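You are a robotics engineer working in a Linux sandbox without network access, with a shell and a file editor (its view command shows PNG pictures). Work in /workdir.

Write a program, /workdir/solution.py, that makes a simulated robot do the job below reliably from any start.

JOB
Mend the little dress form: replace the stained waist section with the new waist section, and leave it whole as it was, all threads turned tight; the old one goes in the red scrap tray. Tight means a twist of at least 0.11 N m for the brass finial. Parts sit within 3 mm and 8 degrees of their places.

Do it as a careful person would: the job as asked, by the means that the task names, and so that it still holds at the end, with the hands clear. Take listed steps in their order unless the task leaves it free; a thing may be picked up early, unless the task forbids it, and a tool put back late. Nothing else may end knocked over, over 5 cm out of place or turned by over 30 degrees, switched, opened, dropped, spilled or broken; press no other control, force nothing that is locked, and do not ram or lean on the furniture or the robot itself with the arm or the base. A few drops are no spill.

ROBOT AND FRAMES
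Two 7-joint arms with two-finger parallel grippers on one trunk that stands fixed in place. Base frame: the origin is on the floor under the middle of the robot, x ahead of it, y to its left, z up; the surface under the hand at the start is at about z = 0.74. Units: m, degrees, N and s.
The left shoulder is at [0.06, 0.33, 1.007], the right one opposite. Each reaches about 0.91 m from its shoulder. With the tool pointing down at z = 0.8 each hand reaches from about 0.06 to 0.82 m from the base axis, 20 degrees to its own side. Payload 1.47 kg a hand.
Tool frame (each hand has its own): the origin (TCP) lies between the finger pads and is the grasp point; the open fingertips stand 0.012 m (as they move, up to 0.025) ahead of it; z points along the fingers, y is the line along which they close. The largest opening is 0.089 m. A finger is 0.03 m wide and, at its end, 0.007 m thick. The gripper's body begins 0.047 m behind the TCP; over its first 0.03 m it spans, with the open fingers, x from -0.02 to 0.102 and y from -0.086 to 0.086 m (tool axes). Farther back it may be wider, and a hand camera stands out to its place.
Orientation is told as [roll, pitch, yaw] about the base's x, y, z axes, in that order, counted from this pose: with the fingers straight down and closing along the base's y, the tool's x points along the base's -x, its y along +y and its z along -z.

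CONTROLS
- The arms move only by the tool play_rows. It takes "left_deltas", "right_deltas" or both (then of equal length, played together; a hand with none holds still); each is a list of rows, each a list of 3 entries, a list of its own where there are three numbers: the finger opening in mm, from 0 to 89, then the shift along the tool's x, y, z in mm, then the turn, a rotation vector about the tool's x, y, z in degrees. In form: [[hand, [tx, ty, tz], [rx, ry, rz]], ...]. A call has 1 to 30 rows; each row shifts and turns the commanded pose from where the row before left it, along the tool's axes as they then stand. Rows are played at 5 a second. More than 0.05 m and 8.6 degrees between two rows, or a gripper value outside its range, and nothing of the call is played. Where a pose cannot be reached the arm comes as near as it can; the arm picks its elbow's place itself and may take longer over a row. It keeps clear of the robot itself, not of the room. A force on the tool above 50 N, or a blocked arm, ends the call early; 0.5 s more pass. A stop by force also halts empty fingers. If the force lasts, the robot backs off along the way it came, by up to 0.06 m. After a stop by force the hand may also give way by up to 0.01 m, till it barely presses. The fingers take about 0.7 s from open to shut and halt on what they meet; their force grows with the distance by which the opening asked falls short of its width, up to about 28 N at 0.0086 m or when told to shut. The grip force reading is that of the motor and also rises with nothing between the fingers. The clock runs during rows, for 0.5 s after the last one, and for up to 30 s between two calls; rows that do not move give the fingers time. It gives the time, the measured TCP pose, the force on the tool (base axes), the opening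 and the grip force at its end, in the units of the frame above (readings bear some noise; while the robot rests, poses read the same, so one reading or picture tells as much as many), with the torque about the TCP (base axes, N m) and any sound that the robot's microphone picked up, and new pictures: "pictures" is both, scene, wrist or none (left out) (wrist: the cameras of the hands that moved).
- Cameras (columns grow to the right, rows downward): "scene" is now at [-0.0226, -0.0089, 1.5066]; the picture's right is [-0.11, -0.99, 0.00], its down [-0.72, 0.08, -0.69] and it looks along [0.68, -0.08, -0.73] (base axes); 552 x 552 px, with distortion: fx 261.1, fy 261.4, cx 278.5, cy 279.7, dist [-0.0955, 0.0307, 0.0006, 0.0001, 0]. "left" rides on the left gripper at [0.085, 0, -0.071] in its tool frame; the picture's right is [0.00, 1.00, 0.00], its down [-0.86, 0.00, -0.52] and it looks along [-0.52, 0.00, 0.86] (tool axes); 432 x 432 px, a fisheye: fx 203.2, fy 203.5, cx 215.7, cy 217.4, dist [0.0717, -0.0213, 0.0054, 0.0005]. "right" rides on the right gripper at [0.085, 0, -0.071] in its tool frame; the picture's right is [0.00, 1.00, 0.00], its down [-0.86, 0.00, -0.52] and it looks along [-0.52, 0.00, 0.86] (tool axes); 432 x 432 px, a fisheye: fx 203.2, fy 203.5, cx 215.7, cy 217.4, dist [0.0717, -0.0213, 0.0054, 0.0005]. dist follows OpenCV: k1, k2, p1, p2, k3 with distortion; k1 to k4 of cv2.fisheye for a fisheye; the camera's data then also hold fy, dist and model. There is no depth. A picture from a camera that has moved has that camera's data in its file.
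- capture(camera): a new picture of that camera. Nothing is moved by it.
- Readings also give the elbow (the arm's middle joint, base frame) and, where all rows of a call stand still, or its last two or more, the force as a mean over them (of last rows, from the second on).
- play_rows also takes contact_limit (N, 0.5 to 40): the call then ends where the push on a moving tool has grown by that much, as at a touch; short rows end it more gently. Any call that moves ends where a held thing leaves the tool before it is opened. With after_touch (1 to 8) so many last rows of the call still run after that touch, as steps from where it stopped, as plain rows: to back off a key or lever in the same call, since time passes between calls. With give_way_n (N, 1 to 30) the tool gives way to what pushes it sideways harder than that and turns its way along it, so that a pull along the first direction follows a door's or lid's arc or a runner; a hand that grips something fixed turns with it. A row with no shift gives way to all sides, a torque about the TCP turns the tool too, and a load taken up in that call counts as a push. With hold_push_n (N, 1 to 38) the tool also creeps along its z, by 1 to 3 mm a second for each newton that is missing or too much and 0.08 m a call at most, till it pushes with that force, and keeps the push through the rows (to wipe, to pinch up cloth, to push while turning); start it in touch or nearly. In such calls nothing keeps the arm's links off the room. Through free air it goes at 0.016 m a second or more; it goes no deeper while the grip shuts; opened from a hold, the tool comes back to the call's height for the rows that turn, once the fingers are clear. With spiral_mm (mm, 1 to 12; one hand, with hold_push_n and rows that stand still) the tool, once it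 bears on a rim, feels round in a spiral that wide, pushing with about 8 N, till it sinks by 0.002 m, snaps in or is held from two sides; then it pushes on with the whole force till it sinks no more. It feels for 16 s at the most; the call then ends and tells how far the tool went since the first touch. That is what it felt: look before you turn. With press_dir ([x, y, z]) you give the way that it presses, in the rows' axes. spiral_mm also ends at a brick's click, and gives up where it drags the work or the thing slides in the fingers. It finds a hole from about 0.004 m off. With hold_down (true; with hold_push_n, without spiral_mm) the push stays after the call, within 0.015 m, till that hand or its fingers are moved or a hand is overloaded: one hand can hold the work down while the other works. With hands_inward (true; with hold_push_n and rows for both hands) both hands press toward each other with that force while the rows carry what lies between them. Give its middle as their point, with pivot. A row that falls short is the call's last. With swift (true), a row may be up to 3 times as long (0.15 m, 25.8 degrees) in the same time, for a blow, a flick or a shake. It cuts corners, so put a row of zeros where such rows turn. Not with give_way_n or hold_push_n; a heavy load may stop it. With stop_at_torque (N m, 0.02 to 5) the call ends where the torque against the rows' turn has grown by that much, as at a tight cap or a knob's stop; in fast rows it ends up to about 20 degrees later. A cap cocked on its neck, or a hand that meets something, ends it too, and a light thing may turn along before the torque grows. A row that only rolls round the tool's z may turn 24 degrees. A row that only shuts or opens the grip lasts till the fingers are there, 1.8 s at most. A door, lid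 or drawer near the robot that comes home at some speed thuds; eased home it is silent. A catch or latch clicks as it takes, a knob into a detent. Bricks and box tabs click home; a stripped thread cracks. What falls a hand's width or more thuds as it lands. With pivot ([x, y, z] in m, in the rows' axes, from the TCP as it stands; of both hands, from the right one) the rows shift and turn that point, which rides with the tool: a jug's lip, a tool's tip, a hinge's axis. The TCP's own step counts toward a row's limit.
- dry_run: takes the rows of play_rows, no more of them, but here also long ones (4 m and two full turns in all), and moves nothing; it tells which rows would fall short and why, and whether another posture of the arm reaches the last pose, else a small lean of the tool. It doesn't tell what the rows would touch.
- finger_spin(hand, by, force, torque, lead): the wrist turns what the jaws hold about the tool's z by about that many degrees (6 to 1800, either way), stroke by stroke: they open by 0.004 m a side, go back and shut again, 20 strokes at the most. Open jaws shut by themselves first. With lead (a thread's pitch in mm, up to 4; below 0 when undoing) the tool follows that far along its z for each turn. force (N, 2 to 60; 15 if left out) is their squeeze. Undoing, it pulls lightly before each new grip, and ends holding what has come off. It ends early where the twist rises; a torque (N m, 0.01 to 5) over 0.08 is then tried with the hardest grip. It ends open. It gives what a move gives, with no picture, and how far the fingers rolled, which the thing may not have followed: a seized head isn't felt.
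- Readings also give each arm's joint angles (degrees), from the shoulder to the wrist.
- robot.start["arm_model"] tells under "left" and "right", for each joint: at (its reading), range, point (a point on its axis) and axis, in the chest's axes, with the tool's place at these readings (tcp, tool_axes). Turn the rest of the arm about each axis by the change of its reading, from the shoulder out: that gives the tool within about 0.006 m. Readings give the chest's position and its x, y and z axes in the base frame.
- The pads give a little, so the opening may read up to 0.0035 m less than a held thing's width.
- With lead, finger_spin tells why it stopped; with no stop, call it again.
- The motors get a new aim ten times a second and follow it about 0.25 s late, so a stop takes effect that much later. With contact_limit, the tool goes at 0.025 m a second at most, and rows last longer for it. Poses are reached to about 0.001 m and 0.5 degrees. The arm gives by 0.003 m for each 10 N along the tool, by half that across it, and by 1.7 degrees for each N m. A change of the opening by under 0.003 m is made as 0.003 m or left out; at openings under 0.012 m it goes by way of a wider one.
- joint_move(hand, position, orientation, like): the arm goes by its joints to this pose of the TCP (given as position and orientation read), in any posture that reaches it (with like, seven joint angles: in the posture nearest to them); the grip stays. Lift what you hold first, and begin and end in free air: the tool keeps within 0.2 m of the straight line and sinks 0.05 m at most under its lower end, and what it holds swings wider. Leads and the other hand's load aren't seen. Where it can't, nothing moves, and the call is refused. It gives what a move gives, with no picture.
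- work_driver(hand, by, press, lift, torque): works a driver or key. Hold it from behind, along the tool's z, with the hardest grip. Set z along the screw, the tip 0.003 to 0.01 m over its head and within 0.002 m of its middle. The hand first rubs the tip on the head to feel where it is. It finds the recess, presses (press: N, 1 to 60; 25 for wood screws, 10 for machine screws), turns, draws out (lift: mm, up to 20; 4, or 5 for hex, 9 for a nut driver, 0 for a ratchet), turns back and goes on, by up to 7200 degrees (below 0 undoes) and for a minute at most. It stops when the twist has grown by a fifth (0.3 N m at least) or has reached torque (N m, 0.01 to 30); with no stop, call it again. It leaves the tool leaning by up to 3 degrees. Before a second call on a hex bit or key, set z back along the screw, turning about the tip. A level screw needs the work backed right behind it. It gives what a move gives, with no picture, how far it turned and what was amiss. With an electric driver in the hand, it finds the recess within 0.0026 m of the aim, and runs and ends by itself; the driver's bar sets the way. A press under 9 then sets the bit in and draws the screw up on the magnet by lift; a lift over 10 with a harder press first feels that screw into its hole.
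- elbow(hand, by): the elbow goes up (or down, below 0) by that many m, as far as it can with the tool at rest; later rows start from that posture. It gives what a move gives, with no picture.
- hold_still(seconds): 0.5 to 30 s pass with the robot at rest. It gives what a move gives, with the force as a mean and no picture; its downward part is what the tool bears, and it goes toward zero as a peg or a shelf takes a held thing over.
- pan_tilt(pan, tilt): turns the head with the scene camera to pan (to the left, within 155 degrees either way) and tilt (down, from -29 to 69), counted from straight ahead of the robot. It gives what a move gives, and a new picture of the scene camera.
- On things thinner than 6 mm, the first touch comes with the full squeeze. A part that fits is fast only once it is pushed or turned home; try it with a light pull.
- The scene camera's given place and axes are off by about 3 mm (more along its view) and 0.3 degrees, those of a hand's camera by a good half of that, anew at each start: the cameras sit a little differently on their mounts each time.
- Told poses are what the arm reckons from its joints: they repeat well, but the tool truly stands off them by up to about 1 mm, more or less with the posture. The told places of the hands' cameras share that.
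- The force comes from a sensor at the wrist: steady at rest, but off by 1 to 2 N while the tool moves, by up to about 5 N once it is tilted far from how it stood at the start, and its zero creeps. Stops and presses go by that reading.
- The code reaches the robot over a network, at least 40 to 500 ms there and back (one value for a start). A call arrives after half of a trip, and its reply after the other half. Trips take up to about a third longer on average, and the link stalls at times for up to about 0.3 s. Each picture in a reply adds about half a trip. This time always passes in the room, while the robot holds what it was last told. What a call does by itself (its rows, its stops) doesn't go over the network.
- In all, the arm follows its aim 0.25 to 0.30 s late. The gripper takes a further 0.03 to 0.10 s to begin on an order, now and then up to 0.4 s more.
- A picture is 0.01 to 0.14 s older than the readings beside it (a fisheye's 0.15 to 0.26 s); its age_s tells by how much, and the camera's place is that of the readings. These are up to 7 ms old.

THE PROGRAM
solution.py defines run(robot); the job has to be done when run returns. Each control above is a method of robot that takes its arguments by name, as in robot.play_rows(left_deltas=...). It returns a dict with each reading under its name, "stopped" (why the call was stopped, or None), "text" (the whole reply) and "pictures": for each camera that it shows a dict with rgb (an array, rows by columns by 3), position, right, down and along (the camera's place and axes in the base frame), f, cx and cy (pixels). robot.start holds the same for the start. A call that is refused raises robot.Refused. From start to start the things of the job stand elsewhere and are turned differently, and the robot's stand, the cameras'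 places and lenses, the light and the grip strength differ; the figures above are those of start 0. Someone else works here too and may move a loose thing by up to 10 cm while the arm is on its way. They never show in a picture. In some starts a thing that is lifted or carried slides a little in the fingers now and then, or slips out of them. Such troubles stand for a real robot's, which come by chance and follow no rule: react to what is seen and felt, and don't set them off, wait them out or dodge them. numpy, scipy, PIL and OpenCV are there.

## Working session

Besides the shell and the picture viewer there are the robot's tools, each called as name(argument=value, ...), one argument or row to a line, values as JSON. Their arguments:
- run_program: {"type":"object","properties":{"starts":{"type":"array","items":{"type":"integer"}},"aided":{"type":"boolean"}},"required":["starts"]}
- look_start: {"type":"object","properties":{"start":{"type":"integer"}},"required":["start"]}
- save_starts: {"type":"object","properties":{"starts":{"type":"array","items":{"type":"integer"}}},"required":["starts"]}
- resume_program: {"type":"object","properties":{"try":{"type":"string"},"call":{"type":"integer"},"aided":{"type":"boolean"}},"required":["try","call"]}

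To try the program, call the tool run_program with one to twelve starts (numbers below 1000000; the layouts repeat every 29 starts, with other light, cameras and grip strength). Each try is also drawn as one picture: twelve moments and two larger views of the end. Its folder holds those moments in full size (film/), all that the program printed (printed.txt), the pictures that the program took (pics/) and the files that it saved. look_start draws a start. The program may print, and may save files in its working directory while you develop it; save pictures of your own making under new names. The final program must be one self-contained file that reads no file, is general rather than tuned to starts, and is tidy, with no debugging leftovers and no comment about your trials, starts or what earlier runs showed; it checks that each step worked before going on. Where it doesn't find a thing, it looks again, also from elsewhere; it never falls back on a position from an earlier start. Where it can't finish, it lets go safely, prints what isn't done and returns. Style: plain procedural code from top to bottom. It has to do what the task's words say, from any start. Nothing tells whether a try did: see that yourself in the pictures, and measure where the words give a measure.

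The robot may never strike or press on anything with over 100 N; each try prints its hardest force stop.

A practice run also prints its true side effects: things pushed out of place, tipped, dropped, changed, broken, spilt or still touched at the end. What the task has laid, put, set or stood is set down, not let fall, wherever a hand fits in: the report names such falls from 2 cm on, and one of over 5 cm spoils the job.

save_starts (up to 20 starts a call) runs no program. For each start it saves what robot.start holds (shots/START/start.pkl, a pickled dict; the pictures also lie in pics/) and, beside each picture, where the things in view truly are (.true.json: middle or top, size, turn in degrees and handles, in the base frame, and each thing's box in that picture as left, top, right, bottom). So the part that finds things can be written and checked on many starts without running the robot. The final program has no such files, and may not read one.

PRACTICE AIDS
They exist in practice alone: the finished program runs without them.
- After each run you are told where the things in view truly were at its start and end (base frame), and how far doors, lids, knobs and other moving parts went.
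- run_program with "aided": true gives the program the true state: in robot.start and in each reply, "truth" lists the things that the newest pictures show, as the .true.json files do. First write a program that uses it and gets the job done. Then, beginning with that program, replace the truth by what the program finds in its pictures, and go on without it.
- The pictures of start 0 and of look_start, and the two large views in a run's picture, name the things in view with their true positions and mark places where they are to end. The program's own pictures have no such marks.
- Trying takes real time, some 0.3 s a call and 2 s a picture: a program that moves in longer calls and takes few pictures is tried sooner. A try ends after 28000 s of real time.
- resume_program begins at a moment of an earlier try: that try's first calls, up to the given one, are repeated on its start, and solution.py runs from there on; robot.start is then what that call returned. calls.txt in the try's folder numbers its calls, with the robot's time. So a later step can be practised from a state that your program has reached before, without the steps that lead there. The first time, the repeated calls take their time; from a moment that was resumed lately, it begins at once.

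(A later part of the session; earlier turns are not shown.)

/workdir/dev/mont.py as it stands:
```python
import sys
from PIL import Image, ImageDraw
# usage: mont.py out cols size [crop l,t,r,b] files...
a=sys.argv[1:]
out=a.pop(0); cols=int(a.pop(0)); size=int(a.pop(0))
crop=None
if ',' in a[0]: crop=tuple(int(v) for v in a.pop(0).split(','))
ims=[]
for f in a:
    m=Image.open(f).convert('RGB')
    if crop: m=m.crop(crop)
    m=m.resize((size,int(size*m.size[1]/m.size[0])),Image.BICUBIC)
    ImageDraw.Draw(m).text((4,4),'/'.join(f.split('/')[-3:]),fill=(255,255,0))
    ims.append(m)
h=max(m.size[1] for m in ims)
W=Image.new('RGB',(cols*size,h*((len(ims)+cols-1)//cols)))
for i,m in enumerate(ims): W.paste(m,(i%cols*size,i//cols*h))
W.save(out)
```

```bash
cd /workdir; for d in $(ls -d runs/* | tail -2); do echo $d; cat $d/printed.txt; done
```

```text
runs/008_start0
 t 3.1 [0.3293, 0.36, 1.0993] [0.0, 0.2, 90.0] F [0.1, -0.4, 0.2] M [0.05, 0.01, -0.01] gap 0.0889 0.1 q [31.3, -44.8, -22.9, 128.5, -15.8, 93.8, -76.4] None
 t 7.0 [0.5847, 0.0086, 1.0408] [0.1, -0.1, -89.9] F [-0.2, 0.2, 0.1] M [-0.02, -0.04, 0.01] gap 0.0499 0.0 q [48.4, 34.9, -26.5, 59.5, 14.7, 88.6, -64.3] None
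 t 8.8 [0.585, 0.0079, 0.9946] [0.1, -0.1, -89.9] F [0.1, 0.0, 0.3] M [-0.01, 0.01, 0.0] gap 0.0449 0.0 q [51.4, 34.1, -28.5, 69.0, 15.6, 80.6, -65.6] None
back t 11.6 [0.585, 0.0075, 0.9957] [0.2, -0.2, 39.0] F [0.1, 0.0, 0.1] M [0.0, 0.01, 0.0] gap 0.0381 0.1 q [69.1, 46.6, -64.7, 67.5, 41.3, 88.5, 153.4] None
shut t 13.0 [0.5853, 0.0077, 0.9956] [-0.2, 0.1, 39.1] F [2.6, 0.3, -0.1] M [0.01, -0.01, 0.01] gap 0.0275 28.3 q [68.9, 46.9, -64.6, 66.9, 41.0, 88.9, 153.5] None
turn t 16.6 [0.5852, 0.0077, 0.9964] [-0.1, 0.1, -2.2] F [1.2, -0.3, -0.2] M [0.03, 0.0, 0.0] gap 0.0273 28.0 q [41.3, 32.1, -12.9, 68.7, 6.9, 80.0, -148.7] None
    ["right joints allow a turn about the tool's z of: [340.0, -30.0]"] None
tot 302.2 wall 24.55426001548767
back t 21.2 [0.5849, 0.0081, 0.997] [-0.1, 0.3, 43.8] F [0.0, 0.1, -0.2] M [-0.01, -0.01, 0.0] gap 0.0376 0.0 q [68.4, 46.9, -64.3, 66.2, 40.9, 89.4, 149.1] None
shut t 22.7 [0.5852, 0.0077, 0.9969] [0.2, -0.1, 44.0] F [1.1, -1.3, 0.4] M [0.0, 0.03, -0.01] gap 0.0275 27.9 q [68.6, 46.5, -64.2, 66.9, 41.1, 88.9, 148.6] None
turn t 26.6 [0.5854, 0.0078, 0.9976] [0.1, -0.1, -2.2] F [0.4, -0.3, -2.2] M [0.02, -0.01, -0.02] gap 0.0275 27.8 q [42.8, 32.0, -15.1, 69.1, 8.1, 79.8, -149.3] None
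    ["right joints allow a turn about the tool's z of: [340.0, -30.0]"] None
tot 600.0999999999999 wall 46.7064254283905
back t 31.3 [0.5856, 0.0079, 0.9992] [-0.2, -0.2, 43.1] F [0.5, -0.2, 0.3] M [0.02, 0.05, 0.01] gap 0.0376 0.1 q [69.2, 47.1, -65.8, 66.7, 41.9, 89.3, 149.2] None
shut t 32.6 [0.5849, 0.0076, 0.9975] [0.2, 0.2, 43.3] F [2.0, -1.3, -0.1] M [-0.01, -0.01, -0.02] gap 0.0279 27.7 q [68.7, 47.2, -65.3, 66.3, 41.9, 89.8, 149.1] None
turn t 36.2 [0.585, 0.0082, 0.9982] [0.0, 0.3, -2.3] F [3.2, -0.8, 0.4] M [-0.03, 0.07, -0.02] gap 0.0275 28.2 q [42.3, 32.4, -14.6, 68.2, 8.1, 80.6, -149.2] None
    ["right joints allow a turn about the tool's z of: [340.0, -30.0]"] None
tot 898.3999999999999 wall 68.89562368392944
back t 41.4 [0.584, 0.0084, 0.9982] [0.4, 0.1, 43.2] F [0.2, 0.1, 0.1] M [-0.01, 0.04, 0.01] gap 0.0381 0.1 q [68.4, 46.6, -64.3, 66.4, 41.2, 89.5, 149.6] None
shut t 42.7 [0.5853, 0.0083, 0.9983] [-0.2, 0.2, 43.3] F [-0.8, -0.6, 0.1] M [0.09, 0.09, -0.02] gap 0.0279 27.7 q [68.4, 46.9, -64.3, 66.0, 40.8, 89.5, 149.6] None
turn t 47.0 [0.5853, 0.0082, 0.9992] [0.0, 0.0, -2.2] F [0.1, -0.3, -2.3] M [0.05, 0.0, 0.02] gap 0.0279 28.0 q [41.4, 32.1, -13.1, 68.4, 7.0, 80.3, -148.7] None
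    ["right joints allow a turn about the tool's z of: [340.0, -30.0]"] None
tot 1196.6999999999998 wall 93.12485265731812
back t 52.3 [0.5856, 0.0068, 0.9998] [-0.3, -0.2, 44.0] F [0.8, -0.3, 0.3] M [0.03, 0.11, 0.0] gap 0.0381 0.1 q [69.3, 47.0, -65.7, 66.8, 41.6, 89.2, 148.3] None
shut t 53.6 [0.5848, 0.0083, 0.9997] [0.1, 0.2, 44.3] F [0.5, -2.7, 1.0] M [0.02, 0.06, -0.01] gap 0.0273 27.8 q [68.5, 47.2, -65.1, 65.8, 41.8, 90.0, 148.4] None
turn t 57.2 [0.5848, 0.0086, 1.0004] [-0.1, 0.1, -2.2] F [1.6, -1.5, 0.5] M [-0.01, 0.05, 0.01] gap 0.0273 28.0 q [42.6, 32.4, -14.8, 67.9, 7.9, 80.8, -149.1] None
    ["right joints allow a turn about the tool's z of: [340.0, -30.0]"] None
tot 1494.1999999999998 wall 115.44276881217957
back t 61.8 [0.5843, 0.0098, 1.0004] [0.1, 0.2, 43.5] F [0.3, 0.0, 0.1] M [0.0, 0.07, 0.0] gap 0.0376 0.0 q [68.1, 46.7, -63.9, 65.6, 40.8, 89.8, 149.8] None
shut t 63.1 [0.5852, 0.008, 1.0011] [0.2, 0.2, 43.7] F [-0.3, 0.7, 1.0] M [-0.01, 0.07, 0.0] gap 0.0275 28.1 q [67.9, 46.5, -63.8, 65.6, 40.7, 89.9, 149.3] None
turn t 66.6 [0.5851, 0.008, 1.0017] [0.1, 0.0, -1.8] F [0.2, 2.7, -0.1] M [-0.01, 0.08, 0.0] gap 0.0275 27.6 q [41.0, 31.9, -12.5, 68.2, 6.8, 80.5, -149.0] None
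    ["right joints allow a turn about the tool's z of: [340.0, -30.0]"] None
tot 1792.4999999999998 wall 136.93695950508118
pull t 68.0 [0.5848, 0.0077, 1.0017] [0.2, -0.1, -1.8] F [0.8, 2.6, -1.3] M [0.04, 0.04, 0.01] gap 0.0275 28.0 q [41.0, 31.7, -12.5, 68.5, 6.7, 80.3, -149.0] None
   truth brass finial [0.585, 0.008, 0.991] -9.0 0 [0.974, 1.008]
   truth dress form foot [0.585, 0.008, 0.861] -94.0 0 [0.74, 0.981]
 t 70.1 [0.5858, 0.0076, 1.0318] [-0.3, 0.4, -2.0] F [0.4, -0.1, -14.2] M [0.01, 0.06, 0.0] gap 0.0275 28.0 q [40.0, 33.6, -12.1, 60.4, 6.6, 87.1, -148.5] None
   truth brass finial [0.586, 0.008, 1.02] -8.0 0 [1.003, 1.037]
   truth dress form foot [0.586, 0.007, 0.89] -93.0 0 [0.769, 1.01]
 t 71.9 [0.4846, -0.0914, 1.0307] [0.2, -0.1, -30.2] F [1.1, 0.3, -13.6] M [0.06, 0.05, 0.0] gap 0.0275 27.6 q [48.2, 1.4, -19.1, 105.0, 0.5, 73.4, -120.9] None
STOP stopped in row 4 (right hand): the force on the tool passed its limit at 60 N (the readings are from after the stop); the commanded pose is now the measured one
 t 73.5 [0.4505, -0.122, 1.0181] [5.7, -3.0, -31.0] F [1.2, -1.1, -8.3] M [-0.21, 0.32, 0.01] gap 0.0275 28.1 q [47.1, -12.4, -17.7, 122.6, -4.0, 62.9, -117.9] stopped in row 4 (right hand): the force on the tool passed its limit at 60 N (the readings are from after the stop); the commanded pose is now the measured one
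STOP stopped in row 1 (right hand): the force on the tool changed by as much as was asked; the commanded pose now lies on the row's line, as far along as the tool got
 t 74.7 [0.4502, -0.1225, 1.0181] [5.5, -2.9, -31.0] F [1.0, -0.1, -9.7] M [-0.07, 0.13, -0.01] gap 0.0275 27.8 q [46.9, -12.4, -17.5, 122.5, -3.9, 63.1, -117.9] stopped in row 1 (right hand): the force on the tool changed by as much as was asked; the commanded pose now lies on the row's line, as far along as the tool got
   truth brass finial [0.483, -0.174, 0.999] -29.0 17 [0.977, 1.021]
 t 85.6 [0.5861, 0.008, 0.9763] [-0.1, 0.1, -29.9] F [0.3, 0.0, 0.2] M [0.0, 0.06, 0.0] gap 0.0451 0.1 q [43.4, 32.5, -15.8, 71.8, 8.6, 76.9, -122.0] None
neck t 87.0 [0.5862, 0.008, 0.9763] [-0.1, 0.0, -29.9] F [0.4, 0.1, 0.0] M [-0.01, 0.06, 0.01] gap 0.0103 0.1 q [43.4, 32.5, -15.8, 71.8, 8.6, 76.9, -122.0] None
 t 88.9 [0.5843, 0.0081, 1.0307] [0.0, 0.0, -29.9] F [0.4, -0.1, -0.2] M [0.03, 0.05, 0.0] gap 0.0103 0.1 q [42.1, 32.8, -15.1, 62.2, 8.1, 85.9, -121.4] None
   truth neck block [0.482, -0.166, 0.967] -117.0 17 [0.952, 0.983]
   truth dress form foot [0.477, -0.137, 0.874] -125.0 17 [0.734, 1.013]
STOP stopped in row 7 (right hand): the force on the tool passed its limit at 63 N (the readings are from after the stop); the commanded pose is now the measured one
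 t 92.5 [0.4218, -0.1755, 0.9123] [3.3, -4.2, -29.9] F [0.2, 0.4, -1.0] M [-0.05, 0.03, 0.0] gap 0.0103 0.1 q [40.2, -14.8, -16.1, 142.7, -7.7, 46.6, -120.7] stopped in row 7 (right hand): the force on the tool passed its limit at 63 N (the readings are from after the stop); the commanded pose is now the measured one
STOP stopped in row 5 (right hand): the force on the tool changed by as much as was asked; the commanded pose now lies on the row's line, as far along as the tool got
 t 100.5 [0.3592, -0.2375, 0.765] [-0.1, 0.3, -30.2] F [-0.1, 0.2, 1.4] M [0.0, 0.06, 0.0] gap 0.0103 0.0 q [38.0, -2.6, -21.5, 160.8, -2.3, 21.9, -131.1] stopped in row 5 (right hand): the force on the tool changed by as much as was asked; the commanded pose now lies on the row's line, as far along as the tool got
   truth neck block [0.481, -0.164, 0.967] -112.0 17 [0.952, 0.983]
wall 200.7069275379181
 t 108.6 [0.5956, 0.1271, 1.0395] [0.3, 69.6, 85.2] F [1.1, 0.0, 0.1] M [0.02, 0.08, -0.16] gap 0.0889 0.0 q [39.7, 31.2, -54.8, 97.6, 86.6, 105.0, -123.3] None
at t 112.2 [0.4811, -0.1495, 0.9456] [-1.3, 70.1, 83.5] F [1.0, 0.1, 0.0] M [0.01, 0.06, -0.16] gap 0.0801 0.0 q [69.7, 28.7, -42.1, 111.7, 105.5, 70.4, -128.2] None
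shoulder section t 114.1 [0.4801, -0.1501, 0.9464] [-1.3, 70.0, 83.4] F [-1.1, -0.4, 2.4] M [-0.04, 0.06, -0.24] gap 0.0627 27.1 q [69.9, 28.5, -42.0, 111.7, 105.3, 70.1, -128.0] None
STOP stopped in row 4 (left hand): the held thing left the tool; the commanded pose is now the measured one
 t 115.3 [0.4822, -0.1501, 0.9926] [0.5, 69.9, 85.7] F [0.4, -0.6, 0.7] M [-0.05, 0.14, -0.13] gap 0.0284 21.9 q [72.8, 23.9, -45.0, 110.7, 101.3, 68.1, -122.0] stopped in row 4 (left hand): the held thing left the tool; the commanded pose is now the measured one
   truth shoulder section [0.48, -0.163, 0.947] -119.0 15 [0.923, 0.971]
   truth dress form foot [0.48, -0.143, 0.873] -117.0 15 [0.736, 1.01]
STOP stopped in row 5 (left hand): the held thing left the tool; the commanded pose is now the measured one
 t 117.3 [0.4002, -0.0204, 0.9793] [-0.6, 70.1, 119.7] F [0.5, -0.7, 0.2] M [0.07, 0.07, -0.03] gap 0.0191 0.0 q [77.3, -17.7, -34.6, 146.3, 148.6, 21.7, -165.7] stopped in row 5 (left hand): the held thing left the tool; the commanded pose is now the measured one
 t 119.0 [0.4031, -0.022, 0.797] [-1.8, 71.8, 118.6] F [-2.1, 2.0, 23.9] M [-0.11, -0.37, 0.11] gap 0.0196 0.1 q [72.1, 22.6, -32.0, 150.6, 158.1, 66.3, -165.2] None
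STOP stopped in row 1 (left hand): the force on the tool changed by as much as was asked; the commanded pose now lies on the row's line, as far along as the tool got
down t 120.1 [0.403, -0.0216, 0.7969] [-3.0, 72.5, 117.6] F [-1.4, 0.1, 3.7] M [0.02, 0.01, -0.01] gap 0.0196 0.0 q [71.8, 22.9, -31.7, 150.9, 158.7, 67.5, -165.8] stopped in row 1 (left hand): the force on the tool changed by as much as was asked; the commanded pose now lies on the row's line, as far along as the tool got
   truth shoulder section [0.455, -0.087, 0.947] -114.0 15 [0.923, 0.971]
 t 126.2 [0.5936, 0.1053, 1.0202] [-0.3, 69.9, 84.1] F [1.2, -1.2, -0.7] M [-0.05, 0.09, -0.21] gap 0.0889 0.1 q [43.2, 33.6, -56.3, 99.1, 89.6, 104.4, -125.0] None
wall 244.08735847473145
at t 129.3 [0.4515, -0.0708, 0.9253] [0.4, 70.2, 85.4] F [0.9, -0.1, -0.2] M [0.0, 0.06, -0.14] gap 0.0801 0.1 q [74.9, 22.8, -52.4, 126.2, 102.7, 76.1, -135.5] None
chest section t 131.2 [0.4511, -0.0709, 0.926] [1.1, 69.9, 86.2] F [0.8, -0.2, 2.7] M [0.04, 0.14, -0.17] gap 0.062 27.8 q [75.1, 22.4, -52.5, 126.2, 102.3, 75.6, -135.0] None
 t 133.5 [0.449, -0.0704, 1.0188] [-0.8, 69.8, 84.0] F [1.0, -0.4, -13.9] M [0.0, 0.19, -0.18] gap 0.0612 25.8 q [82.1, 7.0, -57.0, 124.5, 90.1, 65.8, -124.0] None
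   truth chest section [0.447, -0.078, 1.02] -116.0 6 [1.004, 1.035]
   truth dress form foot [0.454, -0.074, 0.959] -114.0 6 [0.833, 1.086]
 t 136.2 [0.2904, -0.0215, 0.9811] [0.2, 70.1, 120.2] F [0.9, -0.6, -13.9] M [-0.04, 0.12, -0.09] gap 0.0612 25.4 q [59.8, -30.6, -3.7, 158.5, 171.6, 18.1, -174.9] None
STOP stopped in row 4 (left hand): the force on the tool passed its limit at 80 N (the readings are from after the stop); the commanded pose is now the measured one
 t 138.7 [0.2952, -0.0299, 0.9066] [-0.2, 72.4, 119.2] F [-1.6, 4.3, 1.5] M [0.21, 0.27, -0.1] gap 0.0592 27.8 q [-2.8, -34.8, 67.9, 165.4, 167.5, 46.2, -140.5] stopped in row 4 (left hand): the force on the tool passed its limit at 80 N (the readings are from after the stop); the commanded pose is now the measured one
STOP stopped in row 1 (left hand): the force on the tool changed by as much as was asked; the commanded pose now lies on the row's line, as far along as the tool got
down t 139.8 [0.2949, -0.0296, 0.9099] [0.0, 72.6, 119.4] F [-0.9, 2.7, -1.7] M [0.07, 0.18, -0.07] gap 0.0596 27.9 q [-2.1, -35.4, 67.3, 165.5, 167.3, 46.0, -139.9] stopped in row 1 (left hand): the force on the tool changed by as much as was asked; the commanded pose now lies on the row's line, as far along as the tool got
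STOP stopped in row 3 (left hand): the force on the tool passed its limit at 65 N (the readings are from after the stop); the commanded pose is now the measured one
   truth chest section [0.3, -0.018, 0.918] -78.0 3 [0.904, 0.931]
 t 148.6 [0.5934, 0.1055, 1.0162] [-0.3, 69.6, 84.3] F [1.0, -0.1, -0.1] M [0.0, 0.07, -0.16] gap 0.0889 0.2 q [-5.2, 22.3, 6.6, 100.4, 68.2, 81.5, -121.8] None
wall 322.51443123817444
at t 152.7 [0.2599, 0.0687, 0.9062] [-0.5, 70.0, 84.2] F [1.1, 0.0, -0.5] M [-0.05, 0.07, -0.17] gap 0.0801 0.1 q [1.7, -23.7, 13.4, 170.7, 89.0, 73.0, -145.7] None
bust section t 154.6 [0.2611, 0.0688, 0.907] [0.0, 69.9, 85.1] F [3.8, -0.9, -0.1] M [0.0, 0.06, -0.1] gap 0.0587 27.9 q [1.7, -24.0, 13.4, 170.7, 89.2, 72.9, -145.1] None
 t 156.9 [0.2577, 0.0689, 1.0188] [0.6, 69.7, 85.5] F [0.9, -0.4, -14.0] M [0.09, 0.15, -0.18] gap 0.0587 27.0 q [1.2, -48.1, 9.7, 167.6, 79.8, 81.4, -118.3] None
   truth bust section [0.256, 0.061, 1.006] -84.0 0 [0.994, 1.017]
   truth dress form foot [0.26, 0.062, 0.967] -84.0 0 [0.846, 1.088]
 t 159.6 [0.3906, 0.0896, 0.9809] [0.8, 70.0, 120.5] F [0.8, -0.6, -13.9] M [0.11, 0.14, -0.07] gap 0.0587 27.7 q [-3.1, -37.1, 25.6, 165.7, 115.3, 51.2, -125.1] None
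STOP stopped in row 5 (left hand): the force on the tool passed its limit at 79 N (the readings are from after the stop); the commanded pose is now the measured one
 t 161.1 [0.4023, 0.0866, 0.9038] [-2.3, 73.9, 117.5] F [-3.5, -1.4, -3.9] M [0.11, 0.35, -0.01] gap 0.0592 27.1 q [-9.9, -14.3, 29.0, 164.8, 128.9, 59.4, -153.7] stopped in row 5 (left hand): the force on the tool passed its limit at 79 N (the readings are from after the stop); the commanded pose is now the measured one
STOP stopped in row 1 (left hand): the force on the tool changed by as much as was asked; the commanded pose now lies on the row's line, as far along as the tool got
down t 162.2 [0.4027, 0.0871, 0.9056] [-2.9, 74.1, 116.9] F [-2.7, 0.4, -3.5] M [0.06, 0.2, -0.1] gap 0.0592 27.7 q [-9.9, -14.5, 28.8, 164.8, 128.8, 59.6, -153.7] stopped in row 1 (left hand): the force on the tool changed by as much as was asked; the commanded pose now lies on the row's line, as far along as the tool got
   truth bust section [0.398, 0.082, 0.894] -52.0 0 [0.882, 0.905]
 t 169.1 [0.594, 0.1073, 1.0192] [0.5, 69.9, 85.1] F [1.3, -0.3, 0.3] M [0.03, 0.08, -0.2] gap 0.0889 0.1 q [-12.9, 22.8, 15.6, 100.3, 65.7, 79.6, -120.4] None
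wall 384.99381160736084
at t 173.4 [0.3692, 0.1054, 0.8808] [-0.8, 69.9, 84.4] F [4.9, 4.1, 2.9] M [-0.13, 0.04, 0.0] gap 0.0825 3.5 q [-13.2, 2.4, 16.0, 150.4, 78.5, 72.5, -151.7] None
rib section t 175.2 [0.3633, 0.1031, 0.8799] [0.4, 69.9, 85.0] F [-3.6, 3.8, 2.6] M [-0.09, 0.02, -0.15] gap 0.0205 0.1 q [-13.0, 2.3, 16.2, 150.9, 78.3, 72.6, -151.5] None
 t 177.9 [0.3678, 0.101, 1.0203] [-0.6, 69.6, 84.6] F [1.2, -0.2, -0.3] M [-0.02, 0.08, -0.18] gap 0.02 0.1 q [-16.1, -21.0, 16.2, 148.0, 75.0, 85.3, -128.7] None
   truth rib section [0.393, 0.08, 0.872] -36.0 0 [0.861, 0.883]
   truth dress form foot [0.394, 0.082, 0.86] -38.0 0 [0.74, 0.981]
 t 179.7 [0.3137, 0.0944, 0.9955] [0.4, 70.1, 106.8] F [0.9, -0.9, 0.1] M [0.06, 0.06, -0.1] gap 0.02 0.1 q [-8.5, -56.3, 22.1, 174.6, 97.6, 71.9, -114.6] None
 t 180.6 [0.3139, 0.0945, 0.9947] [0.3, 70.1, 106.7] F [1.0, -0.9, -0.2] M [0.02, 0.07, -0.11] gap 0.02 0.0 q [-8.5, -56.0, 22.1, 174.5, 97.6, 71.9, -114.9] None
down t 181.5 [0.3139, 0.0945, 0.9948] [0.3, 70.1, 106.7] F [1.0, -0.9, -0.1] M [0.04, 0.07, -0.11] gap 0.02 0.1 q [-8.5, -56.0, 22.1, 174.5, 97.6, 71.9, -114.9] None
   truth rib section [0.393, 0.08, 0.872] -36.0 0 [0.861, 0.883]
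 t 187.4 [0.5945, 0.1071, 1.0188] [0.8, 70.1, 85.7] F [1.5, -0.4, 0.2] M [0.04, 0.1, -0.23] gap 0.0889 0.1 q [-17.2, 23.3, 20.8, 100.7, 64.4, 77.9, -119.9] None
wall 427.9040596485138
runs/008_start1
 t 3.3 [0.3291, -0.3596, 1.1004] [0.1, 0.3, -90.1] F [0.0, 0.0, 0.1] M [0.0, -0.01, 0.01] gap 0.0889 0.1 q [27.1, -43.8, -20.5, 128.6, -13.8, 93.2, -78.8] None
 t 6.8 [0.5588, 0.0292, 1.0404] [-0.1, 0.1, 90.2] F [0.0, 0.2, -0.4] M [-0.02, 0.0, 0.01] gap 0.05 0.1 q [45.0, 22.2, -18.4, 77.1, 7.0, 81.7, -62.9] None
 t 8.0 [0.5595, 0.0287, 0.9967] [0.1, 0.0, 89.7] F [-0.5, 0.6, 0.0] M [-0.07, -0.08, 0.0] gap 0.0448 0.0 q [44.9, 22.4, -17.6, 83.8, 6.9, 74.9, -63.5] None
back t 9.8 [0.5594, 0.0288, 0.9962] [0.2, 0.0, -11.8] F [-0.1, 0.8, 0.0] M [-0.12, -0.02, 0.0] gap 0.0381 0.0 q [34.3, 21.6, -4.0, 84.0, 1.3, 74.5, -161.5] None
shut t 11.3 [0.5597, 0.0289, 0.9964] [-0.2, 0.3, -11.8] F [0.4, 0.3, 0.6] M [0.0, -0.09, 0.01] gap 0.0276 24.9 q [34.1, 21.8, -3.9, 83.6, 1.8, 74.9, -161.8] None
turn t 14.9 [0.5587, 0.0294, 0.9973] [0.0, -0.1, -44.9] F [-1.2, 2.3, 0.4] M [-0.06, -0.04, 0.01] gap 0.0269 25.1 q [71.1, 30.8, -54.2, 83.3, 25.1, 78.5, 150.8] None
    ["left joints allow a turn about the tool's z of: [340.0, -40.0]"] None
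tot 312.6 wall 24.844853162765503
back t 19.6 [0.5595, 0.0282, 0.9977] [0.0, 0.0, -1.0] F [0.2, 0.2, 0.5] M [-0.03, 0.03, 0.0] gap 0.0385 0.0 q [36.5, 21.7, -6.7, 83.7, 2.5, 74.8, -151.4] None
shut t 21.1 [0.5586, 0.029, 0.9964] [0.0, 0.0, -0.8] F [-0.1, 0.0, 0.2] M [-0.07, -0.03, 0.01] gap 0.0276 24.7 q [36.5, 21.5, -6.7, 84.2, 2.5, 74.5, -151.2] None
turn t 24.7 [0.5588, 0.0294, 0.9974] [-0.1, -0.1, -44.6] F [-0.3, -0.6, -2.9] M [0.0, -0.03, -0.02] gap 0.0276 24.7 q [71.4, 31.3, -55.0, 83.2, 25.8, 78.8, 150.8] None
    ["left joints allow a turn about the tool's z of: [340.0, -40.0]"] None
tot 614.6 wall 46.909850120544434
back t 29.4 [0.5585, 0.0296, 0.9981] [0.1, 0.2, -0.5] F [-0.2, 0.4, -0.4] M [-0.07, -0.03, 0.0] gap 0.0381 0.0 q [36.8, 21.6, -7.3, 83.8, 2.8, 75.0, -151.2] None
shut t 31.2 [0.559, 0.0293, 0.998] [-0.3, -0.1, -0.4] F [-0.8, 1.4, 0.0] M [0.0, -0.03, 0.02] gap 0.028 25.1 q [36.8, 21.3, -7.3, 84.2, 2.9, 74.4, -151.1] None
turn t 34.8 [0.559, 0.0293, 0.9989] [-0.1, -0.2, -44.1] F [-1.0, 0.2, -0.4] M [0.07, -0.1, -0.02] gap 0.028 25.2 q [71.4, 31.1, -54.9, 83.1, 25.7, 78.8, 151.4] None
    ["left joints allow a turn about the tool's z of: [340.0, -40.0]"] None
tot 917.1 wall 68.20294570922852
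back t 39.5 [0.559, 0.0287, 0.9991] [0.0, 0.0, -0.7] F [-0.6, 0.4, -0.1] M [-0.06, -0.09, 0.0] gap 0.0381 0.2 q [34.9, 21.5, -4.8, 83.7, 1.9, 74.9, -150.8] None
shut t 40.9 [0.559, 0.0291, 0.9981] [0.0, 0.0, -0.5] F [0.0, 0.2, 0.4] M [-0.05, -0.04, 0.02] gap 0.028 25.2 q [34.9, 21.5, -4.9, 83.8, 1.9, 74.8, -150.6] None
turn t 45.3 [0.559, 0.0289, 0.9991] [0.0, -0.1, -45.1] F [0.4, 0.4, -2.7] M [-0.07, -0.06, 0.02] gap 0.028 24.5 q [70.9, 30.9, -54.2, 82.9, 25.1, 78.8, 150.7] None
    ["left joints allow a turn about the tool's z of: [340.0, -40.0]"] None
tot 1218.4 wall 92.0346360206604
back t 50.8 [0.5588, 0.0298, 0.9996] [-0.5, -0.2, -1.0] F [-0.5, 0.7, 0.1] M [-0.09, -0.08, 0.01] gap 0.0381 0.0 q [34.4, 21.0, -4.3, 84.5, 1.9, 74.2, -151.1] None
shut t 52.4 [0.5593, 0.029, 0.9996] [0.0, 0.2, -0.6] F [-0.7, 2.1, 0.3] M [-0.03, 0.0, 0.01] gap 0.0273 25.1 q [34.5, 21.6, -4.4, 83.3, 1.7, 75.2, -150.6] None
turn t 56.0 [0.5593, 0.0289, 1.0005] [-0.1, 0.2, -45.1] F [0.0, 0.5, 0.1] M [-0.01, -0.04, 0.01] gap 0.0269 25.2 q [70.7, 31.4, -54.5, 82.1, 25.5, 79.7, 150.5] None
    ["left joints allow a turn about the tool's z of: [340.0, -40.0]"] None
tot 1519.5 wall 115.0191421508789
back t 60.9 [0.5588, 0.0282, 1.0008] [0.2, 0.0, -1.0] F [-0.4, 0.5, 0.1] M [-0.06, -0.07, 0.02] gap 0.0385 0.1 q [36.9, 21.8, -7.2, 83.1, 2.6, 75.5, -151.4] None
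shut t 62.3 [0.5592, 0.029, 1.0005] [0.2, 0.1, -0.7] F [-1.0, 1.2, 0.1] M [-0.08, -0.09, 0.01] gap 0.0276 24.9 q [36.9, 21.8, -7.3, 83.1, 2.6, 75.4, -151.3] None
turn t 65.9 [0.5592, 0.0287, 1.0014] [-0.2, 0.2, -44.2] F [-1.7, 0.2, -0.6] M [-0.15, -0.08, 0.02] gap 0.0276 24.8 q [70.1, 31.0, -53.5, 82.0, 25.0, 79.7, 151.8] None
    ["left joints allow a turn about the tool's z of: [340.0, -30.0]"] None
tot 1822.6 wall 136.1114101409912
pull t 67.3 [0.5592, 0.0287, 1.0014] [-0.1, 0.2, -44.4] F [-0.5, 0.2, -5.0] M [-0.08, -0.11, 0.02] gap 0.0276 24.8 q [70.0, 31.0, -53.4, 81.9, 24.9, 79.7, 151.7] None
   truth brass finial [0.559, 0.029, 0.991] -13.0 0 [0.974, 1.008]
   truth dress form foot [0.559, 0.029, 0.86] -111.0 0 [0.74, 0.981]
back t 73.1 [0.5596, 0.0288, 1.0013] [0.2, 0.0, -1.0] F [-0.5, 0.5, -0.2] M [-0.1, -0.07, 0.01] gap 0.0381 0.0 q [36.0, 21.7, -6.2, 83.0, 2.2, 75.5, -151.3] None
shut t 74.5 [0.5591, 0.0293, 1.0018] [-0.2, 0.3, -0.8] F [0.9, -1.5, 1.2] M [-0.09, 0.0, 0.0] gap 0.0276 25.2 q [35.8, 21.7, -6.2, 82.9, 2.7, 75.7, -151.4] None
turn t 78.0 [0.5589, 0.0295, 1.0025] [-0.2, -0.2, -44.4] F [0.2, 0.6, -0.1] M [-0.06, -0.03, 0.0] gap 0.0276 24.8 q [70.2, 30.4, -53.4, 82.5, 24.7, 79.2, 151.7] None
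    ["left joints allow a turn about the tool's z of: [340.0, -30.0]"] None
tot 2125.7 wall 167.82773065567017
pull t 79.4 [0.5585, 0.0294, 1.0043] [-0.2, -0.2, -44.6] F [0.0, 0.8, -1.0] M [-0.12, 0.0, 0.0] gap 0.0276 25.0 q [70.2, 30.3, -53.4, 82.4, 24.5, 79.3, 151.6] None
   truth brass finial [0.559, 0.029, 0.993] -57.0 0 [0.976, 1.01]
   truth dress form foot [0.559, 0.029, 0.86] -111.0 0 [0.74, 0.981]
 t 80.7 [0.559, 0.0293, 1.0298] [0.0, 0.3, -44.6] F [0.0, 0.7, -0.6] M [-0.1, -0.01, 0.0] gap 0.0276 25.0 q [68.5, 30.5, -53.1, 77.2, 24.0, 84.2, 152.3] None
   truth brass finial [0.559, 0.03, 1.019] -57.0 0 [1.002, 1.036]
   truth dress form foot [0.559, 0.029, 0.86] -111.0 0 [0.74, 0.981]
 t 89.2 [0.4588, 0.1293, 1.0301] [0.0, 0.0, 30.1] F [-0.1, 0.4, -0.6] M [-0.05, -0.01, 0.01] gap 0.0276 24.8 q [64.9, -7.8, -35.9, 113.4, -4.8, 73.0, -119.3] None
 t 92.5 [0.2815, 0.2183, 0.7902] [0.0, 0.0, 30.3] F [-0.1, 0.9, -0.8] M [-0.13, -0.03, 0.0] gap 0.0276 24.2 q [52.8, -25.2, -33.8, 172.2, -26.6, 31.9, -105.1] None
STOP stopped in row 1 (left hand): the force on the tool changed by as much as was asked; the commanded pose now lies on the row's line, as far along as the tool got
 t 94.6 [0.2801, 0.2199, 0.7672] [0.1, 0.0, 29.8] F [-0.2, 0.3, -1.0] M [-0.03, -0.03, 0.01] gap 0.0276 25.1 q [54.0, -18.0, -35.8, 173.0, -26.3, 24.1, -106.3] stopped in row 1 (left hand): the force on the tool changed by as much as was asked; the commanded pose now lies on the row's line, as far along as the tool got
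   truth brass finial [0.281, 0.22, 0.757] 19.0 0 [0.74, 0.774]
 t 103.3 [0.5583, 0.0286, 0.9764] [0.0, 0.0, 30.1] F [-0.2, 0.2, 0.5] M [-0.03, -0.03, 0.01] gap 0.0451 0.1 q [56.4, 24.7, -31.9, 86.7, 13.4, 72.5, -127.2] None
neck t 104.8 [0.5583, 0.0287, 0.9766] [0.0, 0.0, 30.1] F [-0.1, -0.1, 0.5] M [0.01, -0.01, 0.01] gap 0.0283 25.0 q [56.4, 24.6, -32.0, 86.8, 13.4, 72.4, -127.1] None
 t 106.8 [0.5581, 0.0291, 1.0296] [0.0, 0.0, 30.1] F [0.2, 0.1, -0.1] M [-0.01, 0.04, 0.01] gap 0.0283 25.5 q [54.8, 23.9, -31.4, 78.8, 12.4, 80.7, -126.3] None
   truth neck block [0.559, 0.03, 1.012] -111.0 0 [1.002, 1.022]
   truth dress form foot [0.559, 0.029, 0.86] -111.0 0 [0.74, 0.981]
 t 111.2 [0.3591, 0.2405, 0.7901] [-0.1, 0.1, 30.2] F [-0.1, 0.5, 0.3] M [-0.07, 0.0, 0.01] gap 0.0283 24.8 q [54.5, -10.8, -40.9, 160.6, -14.6, 28.4, -122.8] None
STOP stopped in row 1 (left hand): the force on the tool changed by as much as was asked; the commanded pose now lies on the row's line, as far along as the tool got
 t 113.2 [0.3606, 0.2395, 0.7673] [0.0, 0.1, 30.2] F [-0.2, 0.4, 0.3] M [-0.06, -0.03, 0.0] gap 0.028 25.0 q [57.8, -4.0, -42.7, 160.8, -6.7, 22.4, -128.4] stopped in row 1 (left hand): the force on the tool changed by as much as was asked; the commanded pose now lies on the row's line, as far along as the tool got
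   truth neck block [0.362, 0.24, 0.75] -106.0 0 [0.74, 0.76]
wall 219.0195827484131
 t 121.5 [0.5166, -0.0834, 1.04] [0.0, 69.9, -110.8] F [-0.1, -0.2, 0.5] M [-0.07, 0.01, 0.01] gap 0.0889 0.0 q [76.0, -19.2, -57.9, 136.2, 82.9, 36.5, -120.6] None
at t 124.4 [0.5561, 0.0224, 0.9505] [-0.7, 70.2, -111.5] F [-0.2, -0.1, 0.6] M [-0.07, 0.02, 0.0] gap 0.0801 0.0 q [78.3, 22.5, -58.8, 125.0, 117.6, 60.1, -129.7] None
shoulder section t 125.9 [0.5566, 0.0216, 0.9508] [-0.6, 70.3, -111.5] F [1.2, -1.0, 0.9] M [-0.05, 0.0, -0.01] gap 0.0451 25.0 q [78.2, 22.5, -58.8, 125.0, 117.6, 60.1, -129.7] None
 t 127.7 [0.557, 0.0224, 1.0208] [0.5, 69.9, -110.4] F [-0.2, -0.2, 0.1] M [-0.05, 0.0, 0.0] gap 0.0451 25.2 q [83.6, 11.0, -61.8, 122.5, 106.5, 49.8, -122.4] None
   truth shoulder section [0.56, 0.03, 1.008] -111.0 1 [0.996, 1.019]
   truth dress form foot [0.559, 0.029, 0.86] -111.0 0 [0.74, 0.981]
 t 129.8 [0.4, 0.0608, 0.98] [-0.1, 69.8, -120.1] F [0.3, -0.3, 0.3] M [-0.06, 0.05, 0.06] gap 0.0451 25.6 q [90.6, -12.5, -43.5, 140.4, 156.0, 20.8, -169.8] None
 t 131.7 [0.3999, 0.059, 0.7849] [-0.2, 69.8, -120.2] F [-0.2, -0.3, 0.5] M [-0.08, 0.03, 0.01] gap 0.0451 25.2 q [84.0, 28.7, -37.3, 145.3, 163.5, 62.7, -159.2] None
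STOP stopped in row 1 (right hand): the force on the tool changed by as much as was asked; the commanded pose now lies on the row's line, as far along as the tool got
down t 133.6 [0.4004, 0.0601, 0.7644] [0.3, 70.1, -120.2] F [-1.4, -2.2, 5.9] M [-0.5, 0.4, 0.06] gap 0.0451 24.8 q [82.8, 33.5, -35.0, 144.1, 166.3, 66.1, -159.1] stopped in row 1 (right hand): the force on the tool changed by as much as was asked; the commanded pose now lies on the row's line, as far along as the tool got
   truth shoulder section [0.404, 0.067, 0.751] -120.0 0 [0.74, 0.762]
 t 140.6 [0.5226, -0.0637, 1.0204] [-0.1, 70.1, -111.1] F [-0.3, -0.1, 0.8] M [-0.1, 0.01, -0.01] gap 0.0889 0.1 q [77.4, -11.1, -59.2, 134.8, 92.0, 41.2, -126.1] None
wall 242.50943231582642
at t 143.3 [0.5529, 0.0219, 0.9278] [0.0, 70.2, -111.1] F [0.3, -0.6, 0.8] M [-0.06, 0.03, 0.08] gap 0.0801 0.1 q [75.7, 24.4, -55.7, 126.0, 120.5, 61.3, -132.8] None
chest section t 145.3 [0.5528, 0.0223, 0.9278] [0.1, 70.2, -111.1] F [-0.2, -0.5, 0.6] M [-0.08, 0.0, -0.01] gap 0.0556 24.7 q [75.7, 24.4, -55.6, 126.0, 120.5, 61.2, -132.9] None
 t 147.5 [0.5531, 0.024, 1.0205] [0.6, 69.6, -110.1] F [-0.2, -0.3, 0.3] M [-0.06, 0.01, 0.0] gap 0.0556 24.5 q [81.7, 9.4, -58.9, 122.9, 105.6, 48.2, -122.6] None
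   truth chest section [0.556, 0.032, 1.009] -110.0 1 [0.997, 1.02]
   truth dress form foot [0.559, 0.029, 0.86] -111.0 0 [0.74, 0.981]
 t 150.0 [0.2906, 0.0592, 0.98] [0.0, 69.9, -120.0] F [0.1, -0.7, 0.5] M [-0.07, 0.04, 0.04] gap 0.0556 24.5 q [50.4, -23.1, 9.8, 153.0, 174.8, 20.2, -171.7] None
 t 152.4 [0.2895, 0.061, 0.8621] [-0.5, 70.0, -120.9] F [-0.2, -0.4, 0.3] M [-0.06, 0.04, 0.03] gap 0.0556 25.3 q [-17.3, -62.6, 99.1, 159.8, 175.6, 49.7, -111.0] None
down t 153.3 [0.2901, 0.0613, 0.8577] [-1.1, 69.6, -120.9] F [-0.1, -0.3, 0.3] M [-0.06, 0.03, 0.01] gap 0.0556 25.1 q [-16.0, -72.9, 102.4, 160.0, 175.2, 51.7, -99.8] None
   truth chest section [0.303, 0.063, 0.751] -117.0 0 [0.74, 0.762]
 t 159.7 [0.5239, -0.0642, 1.0204] [-0.2, 70.3, -110.9] F [0.4, -0.4, 0.3] M [-0.04, 0.01, 0.07] gap 0.0889 0.2 q [-70.4, -29.4, 74.7, 136.0, 108.7, 77.2, -120.1] None
wall 263.7551612854004
at t 164.0 [0.5516, 0.0247, 0.9076] [-0.6, 70.2, -111.6] F [0.0, -0.6, 0.7] M [-0.05, 0.02, 0.05] gap 0.0801 0.0 q [-92.7, -40.8, 109.9, 127.6, 129.6, 74.7, -127.0] None
bust section t 166.0 [0.5519, 0.0247, 0.9075] [-0.1, 70.3, -111.3] F [1.8, -2.2, 0.6] M [-0.07, 0.01, 0.03] gap 0.0581 24.5 q [-92.6, -40.9, 109.9, 127.6, 129.9, 74.7, -127.2] None
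 t 168.4 [0.5521, 0.024, 1.0199] [0.0, 70.3, -110.7] F [-0.3, -0.4, 0.2] M [-0.05, 0.01, -0.02] gap 0.0581 24.7 q [-78.5, -31.3, 92.7, 125.0, 116.4, 68.2, -116.1] None
   truth bust section [0.555, 0.03, 1.006] -110.0 0 [0.995, 1.018]
   truth dress form foot [0.559, 0.029, 0.86] -111.0 0 [0.74, 0.981]
 t 170.6 [0.3896, -0.0495, 0.9802] [1.1, 69.8, -119.0] F [0.1, -0.4, 0.1] M [-0.03, 0.02, 0.05] gap 0.0581 24.3 q [-25.1, -51.3, 55.3, 164.6, 127.5, 63.7, -113.6] None
 t 172.9 [0.3892, -0.0497, 0.7851] [-0.8, 69.9, -121.0] F [-0.1, -0.5, 0.3] M [-0.04, 0.02, 0.04] gap 0.0581 24.3 q [29.0, 16.2, -3.4, 157.9, 144.2, 65.5, -175.2] None
STOP stopped in row 1 (right hand): the force on the tool changed by as much as was asked; the commanded pose now lies on the row's line, as far along as the tool got
down t 174.8 [0.3901, -0.0502, 0.7653] [-1.0, 70.0, -121.2] F [-0.2, -1.0, 1.7] M [-0.02, 0.01, 0.03] gap 0.0581 24.2 q [37.0, 21.8, -10.9, 156.7, 145.4, 70.7, -175.0] stopped in row 1 (right hand): the force on the tool changed by as much as was asked; the commanded pose now lies on the row's line, as far along as the tool got
   truth bust section [0.393, -0.044, 0.751] -120.0 0 [0.74, 0.762]
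 t 181.7 [0.5235, -0.0655, 1.02] [0.3, 69.8, -110.6] F [-0.2, -0.5, 0.4] M [-0.05, 0.0, 0.01] gap 0.0886 0.1 q [37.8, -5.8, -22.5, 134.8, 94.9, 48.1, -125.4] None
wall 288.96977496147156
at t 185.6 [0.5559, 0.0219, 0.8848] [0.5, 70.0, -110.6] F [-0.2, -0.5, 0.4] M [-0.04, 0.01, 0.0] gap 0.0794 0.1 q [42.4, 22.1, -19.7, 123.8, 119.5, 53.6, -143.5] None
rib section t 187.0 [0.5543, 0.0221, 0.8852] [0.5, 70.0, -110.4] F [-2.5, -1.4, 1.2] M [-0.02, -0.02, 0.04] gap 0.0522 24.7 q [42.5, 21.9, -19.7, 124.0, 119.5, 53.7, -143.6] None
 t 189.6 [0.5554, 0.0224, 1.0197] [0.5, 70.0, -110.5] F [-0.2, -0.4, 0.2] M [-0.03, -0.01, -0.01] gap 0.0522 24.8 q [44.0, 5.8, -19.1, 122.4, 103.7, 43.0, -124.6] None
   truth rib section [0.559, 0.031, 1.007] -111.0 0 [0.995, 1.018]
   truth dress form foot [0.559, 0.029, 0.86] -111.0 0 [0.74, 0.981]
 t 192.2 [0.279, -0.0487, 0.9803] [-0.3, 70.0, -120.6] F [0.0, -0.3, 0.2] M [-0.04, 0.02, 0.02] gap 0.0522 25.2 q [50.5, -50.0, 5.1, 171.0, 148.6, 13.3, -147.5] None
 t 194.2 [0.2799, -0.0503, 0.8183] [-0.3, 70.0, -120.6] F [-0.1, -0.2, 0.2] M [-0.05, 0.02, 0.02] gap 0.0522 24.8 q [19.4, -4.8, 24.4, 176.7, 162.3, 63.3, -175.4] None
down t 195.1 [0.2801, -0.0501, 0.8185] [-0.3, 70.0, -120.5] F [-0.1, -0.4, 0.2] M [-0.04, 0.03, 0.03] gap 0.0522 24.9 q [19.5, -4.8, 24.4, 176.7, 162.3, 63.2, -175.4] None
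   truth rib section [0.281, -0.043, 0.751] -119.0 0 [0.74, 0.762]
 t 202.4 [0.5226, -0.0648, 1.0207] [0.5, 69.8, -110.8] F [-0.1, -0.5, 0.4] M [-0.03, 0.01, 0.01] gap 0.0886 0.0 q [37.5, -6.2, -22.0, 135.0, 95.2, 47.6, -125.4] None
wall 314.45636081695557
```

```bash
cd /workdir; ls runs/008_start1/pics/*.png | wc -l; ls runs/008_start1/pics/ | grep png | tr '\n' ' '; python3 dev/mont.py /tmp/a.png 5 396 $(ls runs/008_start1/pics/*_left.png runs/008_start1/pics/*_right.png | sort | tail -n +5 | head -25)
```

```text
40
000_left.png 000_right.png 000_scene.png 037_left.png 044_left.png 046_left.png 047_left.png 049_left.png 054_left.png 057_left.png 058_left.png 060_left.png 067_left.png 069_right.png 071_right.png 072_right.png 074_right.png 074_scene.png 080_right.png 080_scene.png 083_right.png 084_right.png 087_right.png 087_scene.png 092_right.png 092_scene.png 095_right.png 096_right.png 099_right.png 099_scene.png 104_right.png 104_scene.png 107_right.png 108_right.png 111_right.png 111_scene.png 116_right.png 116_scene.png 119_right.png 119_scene.png 
```

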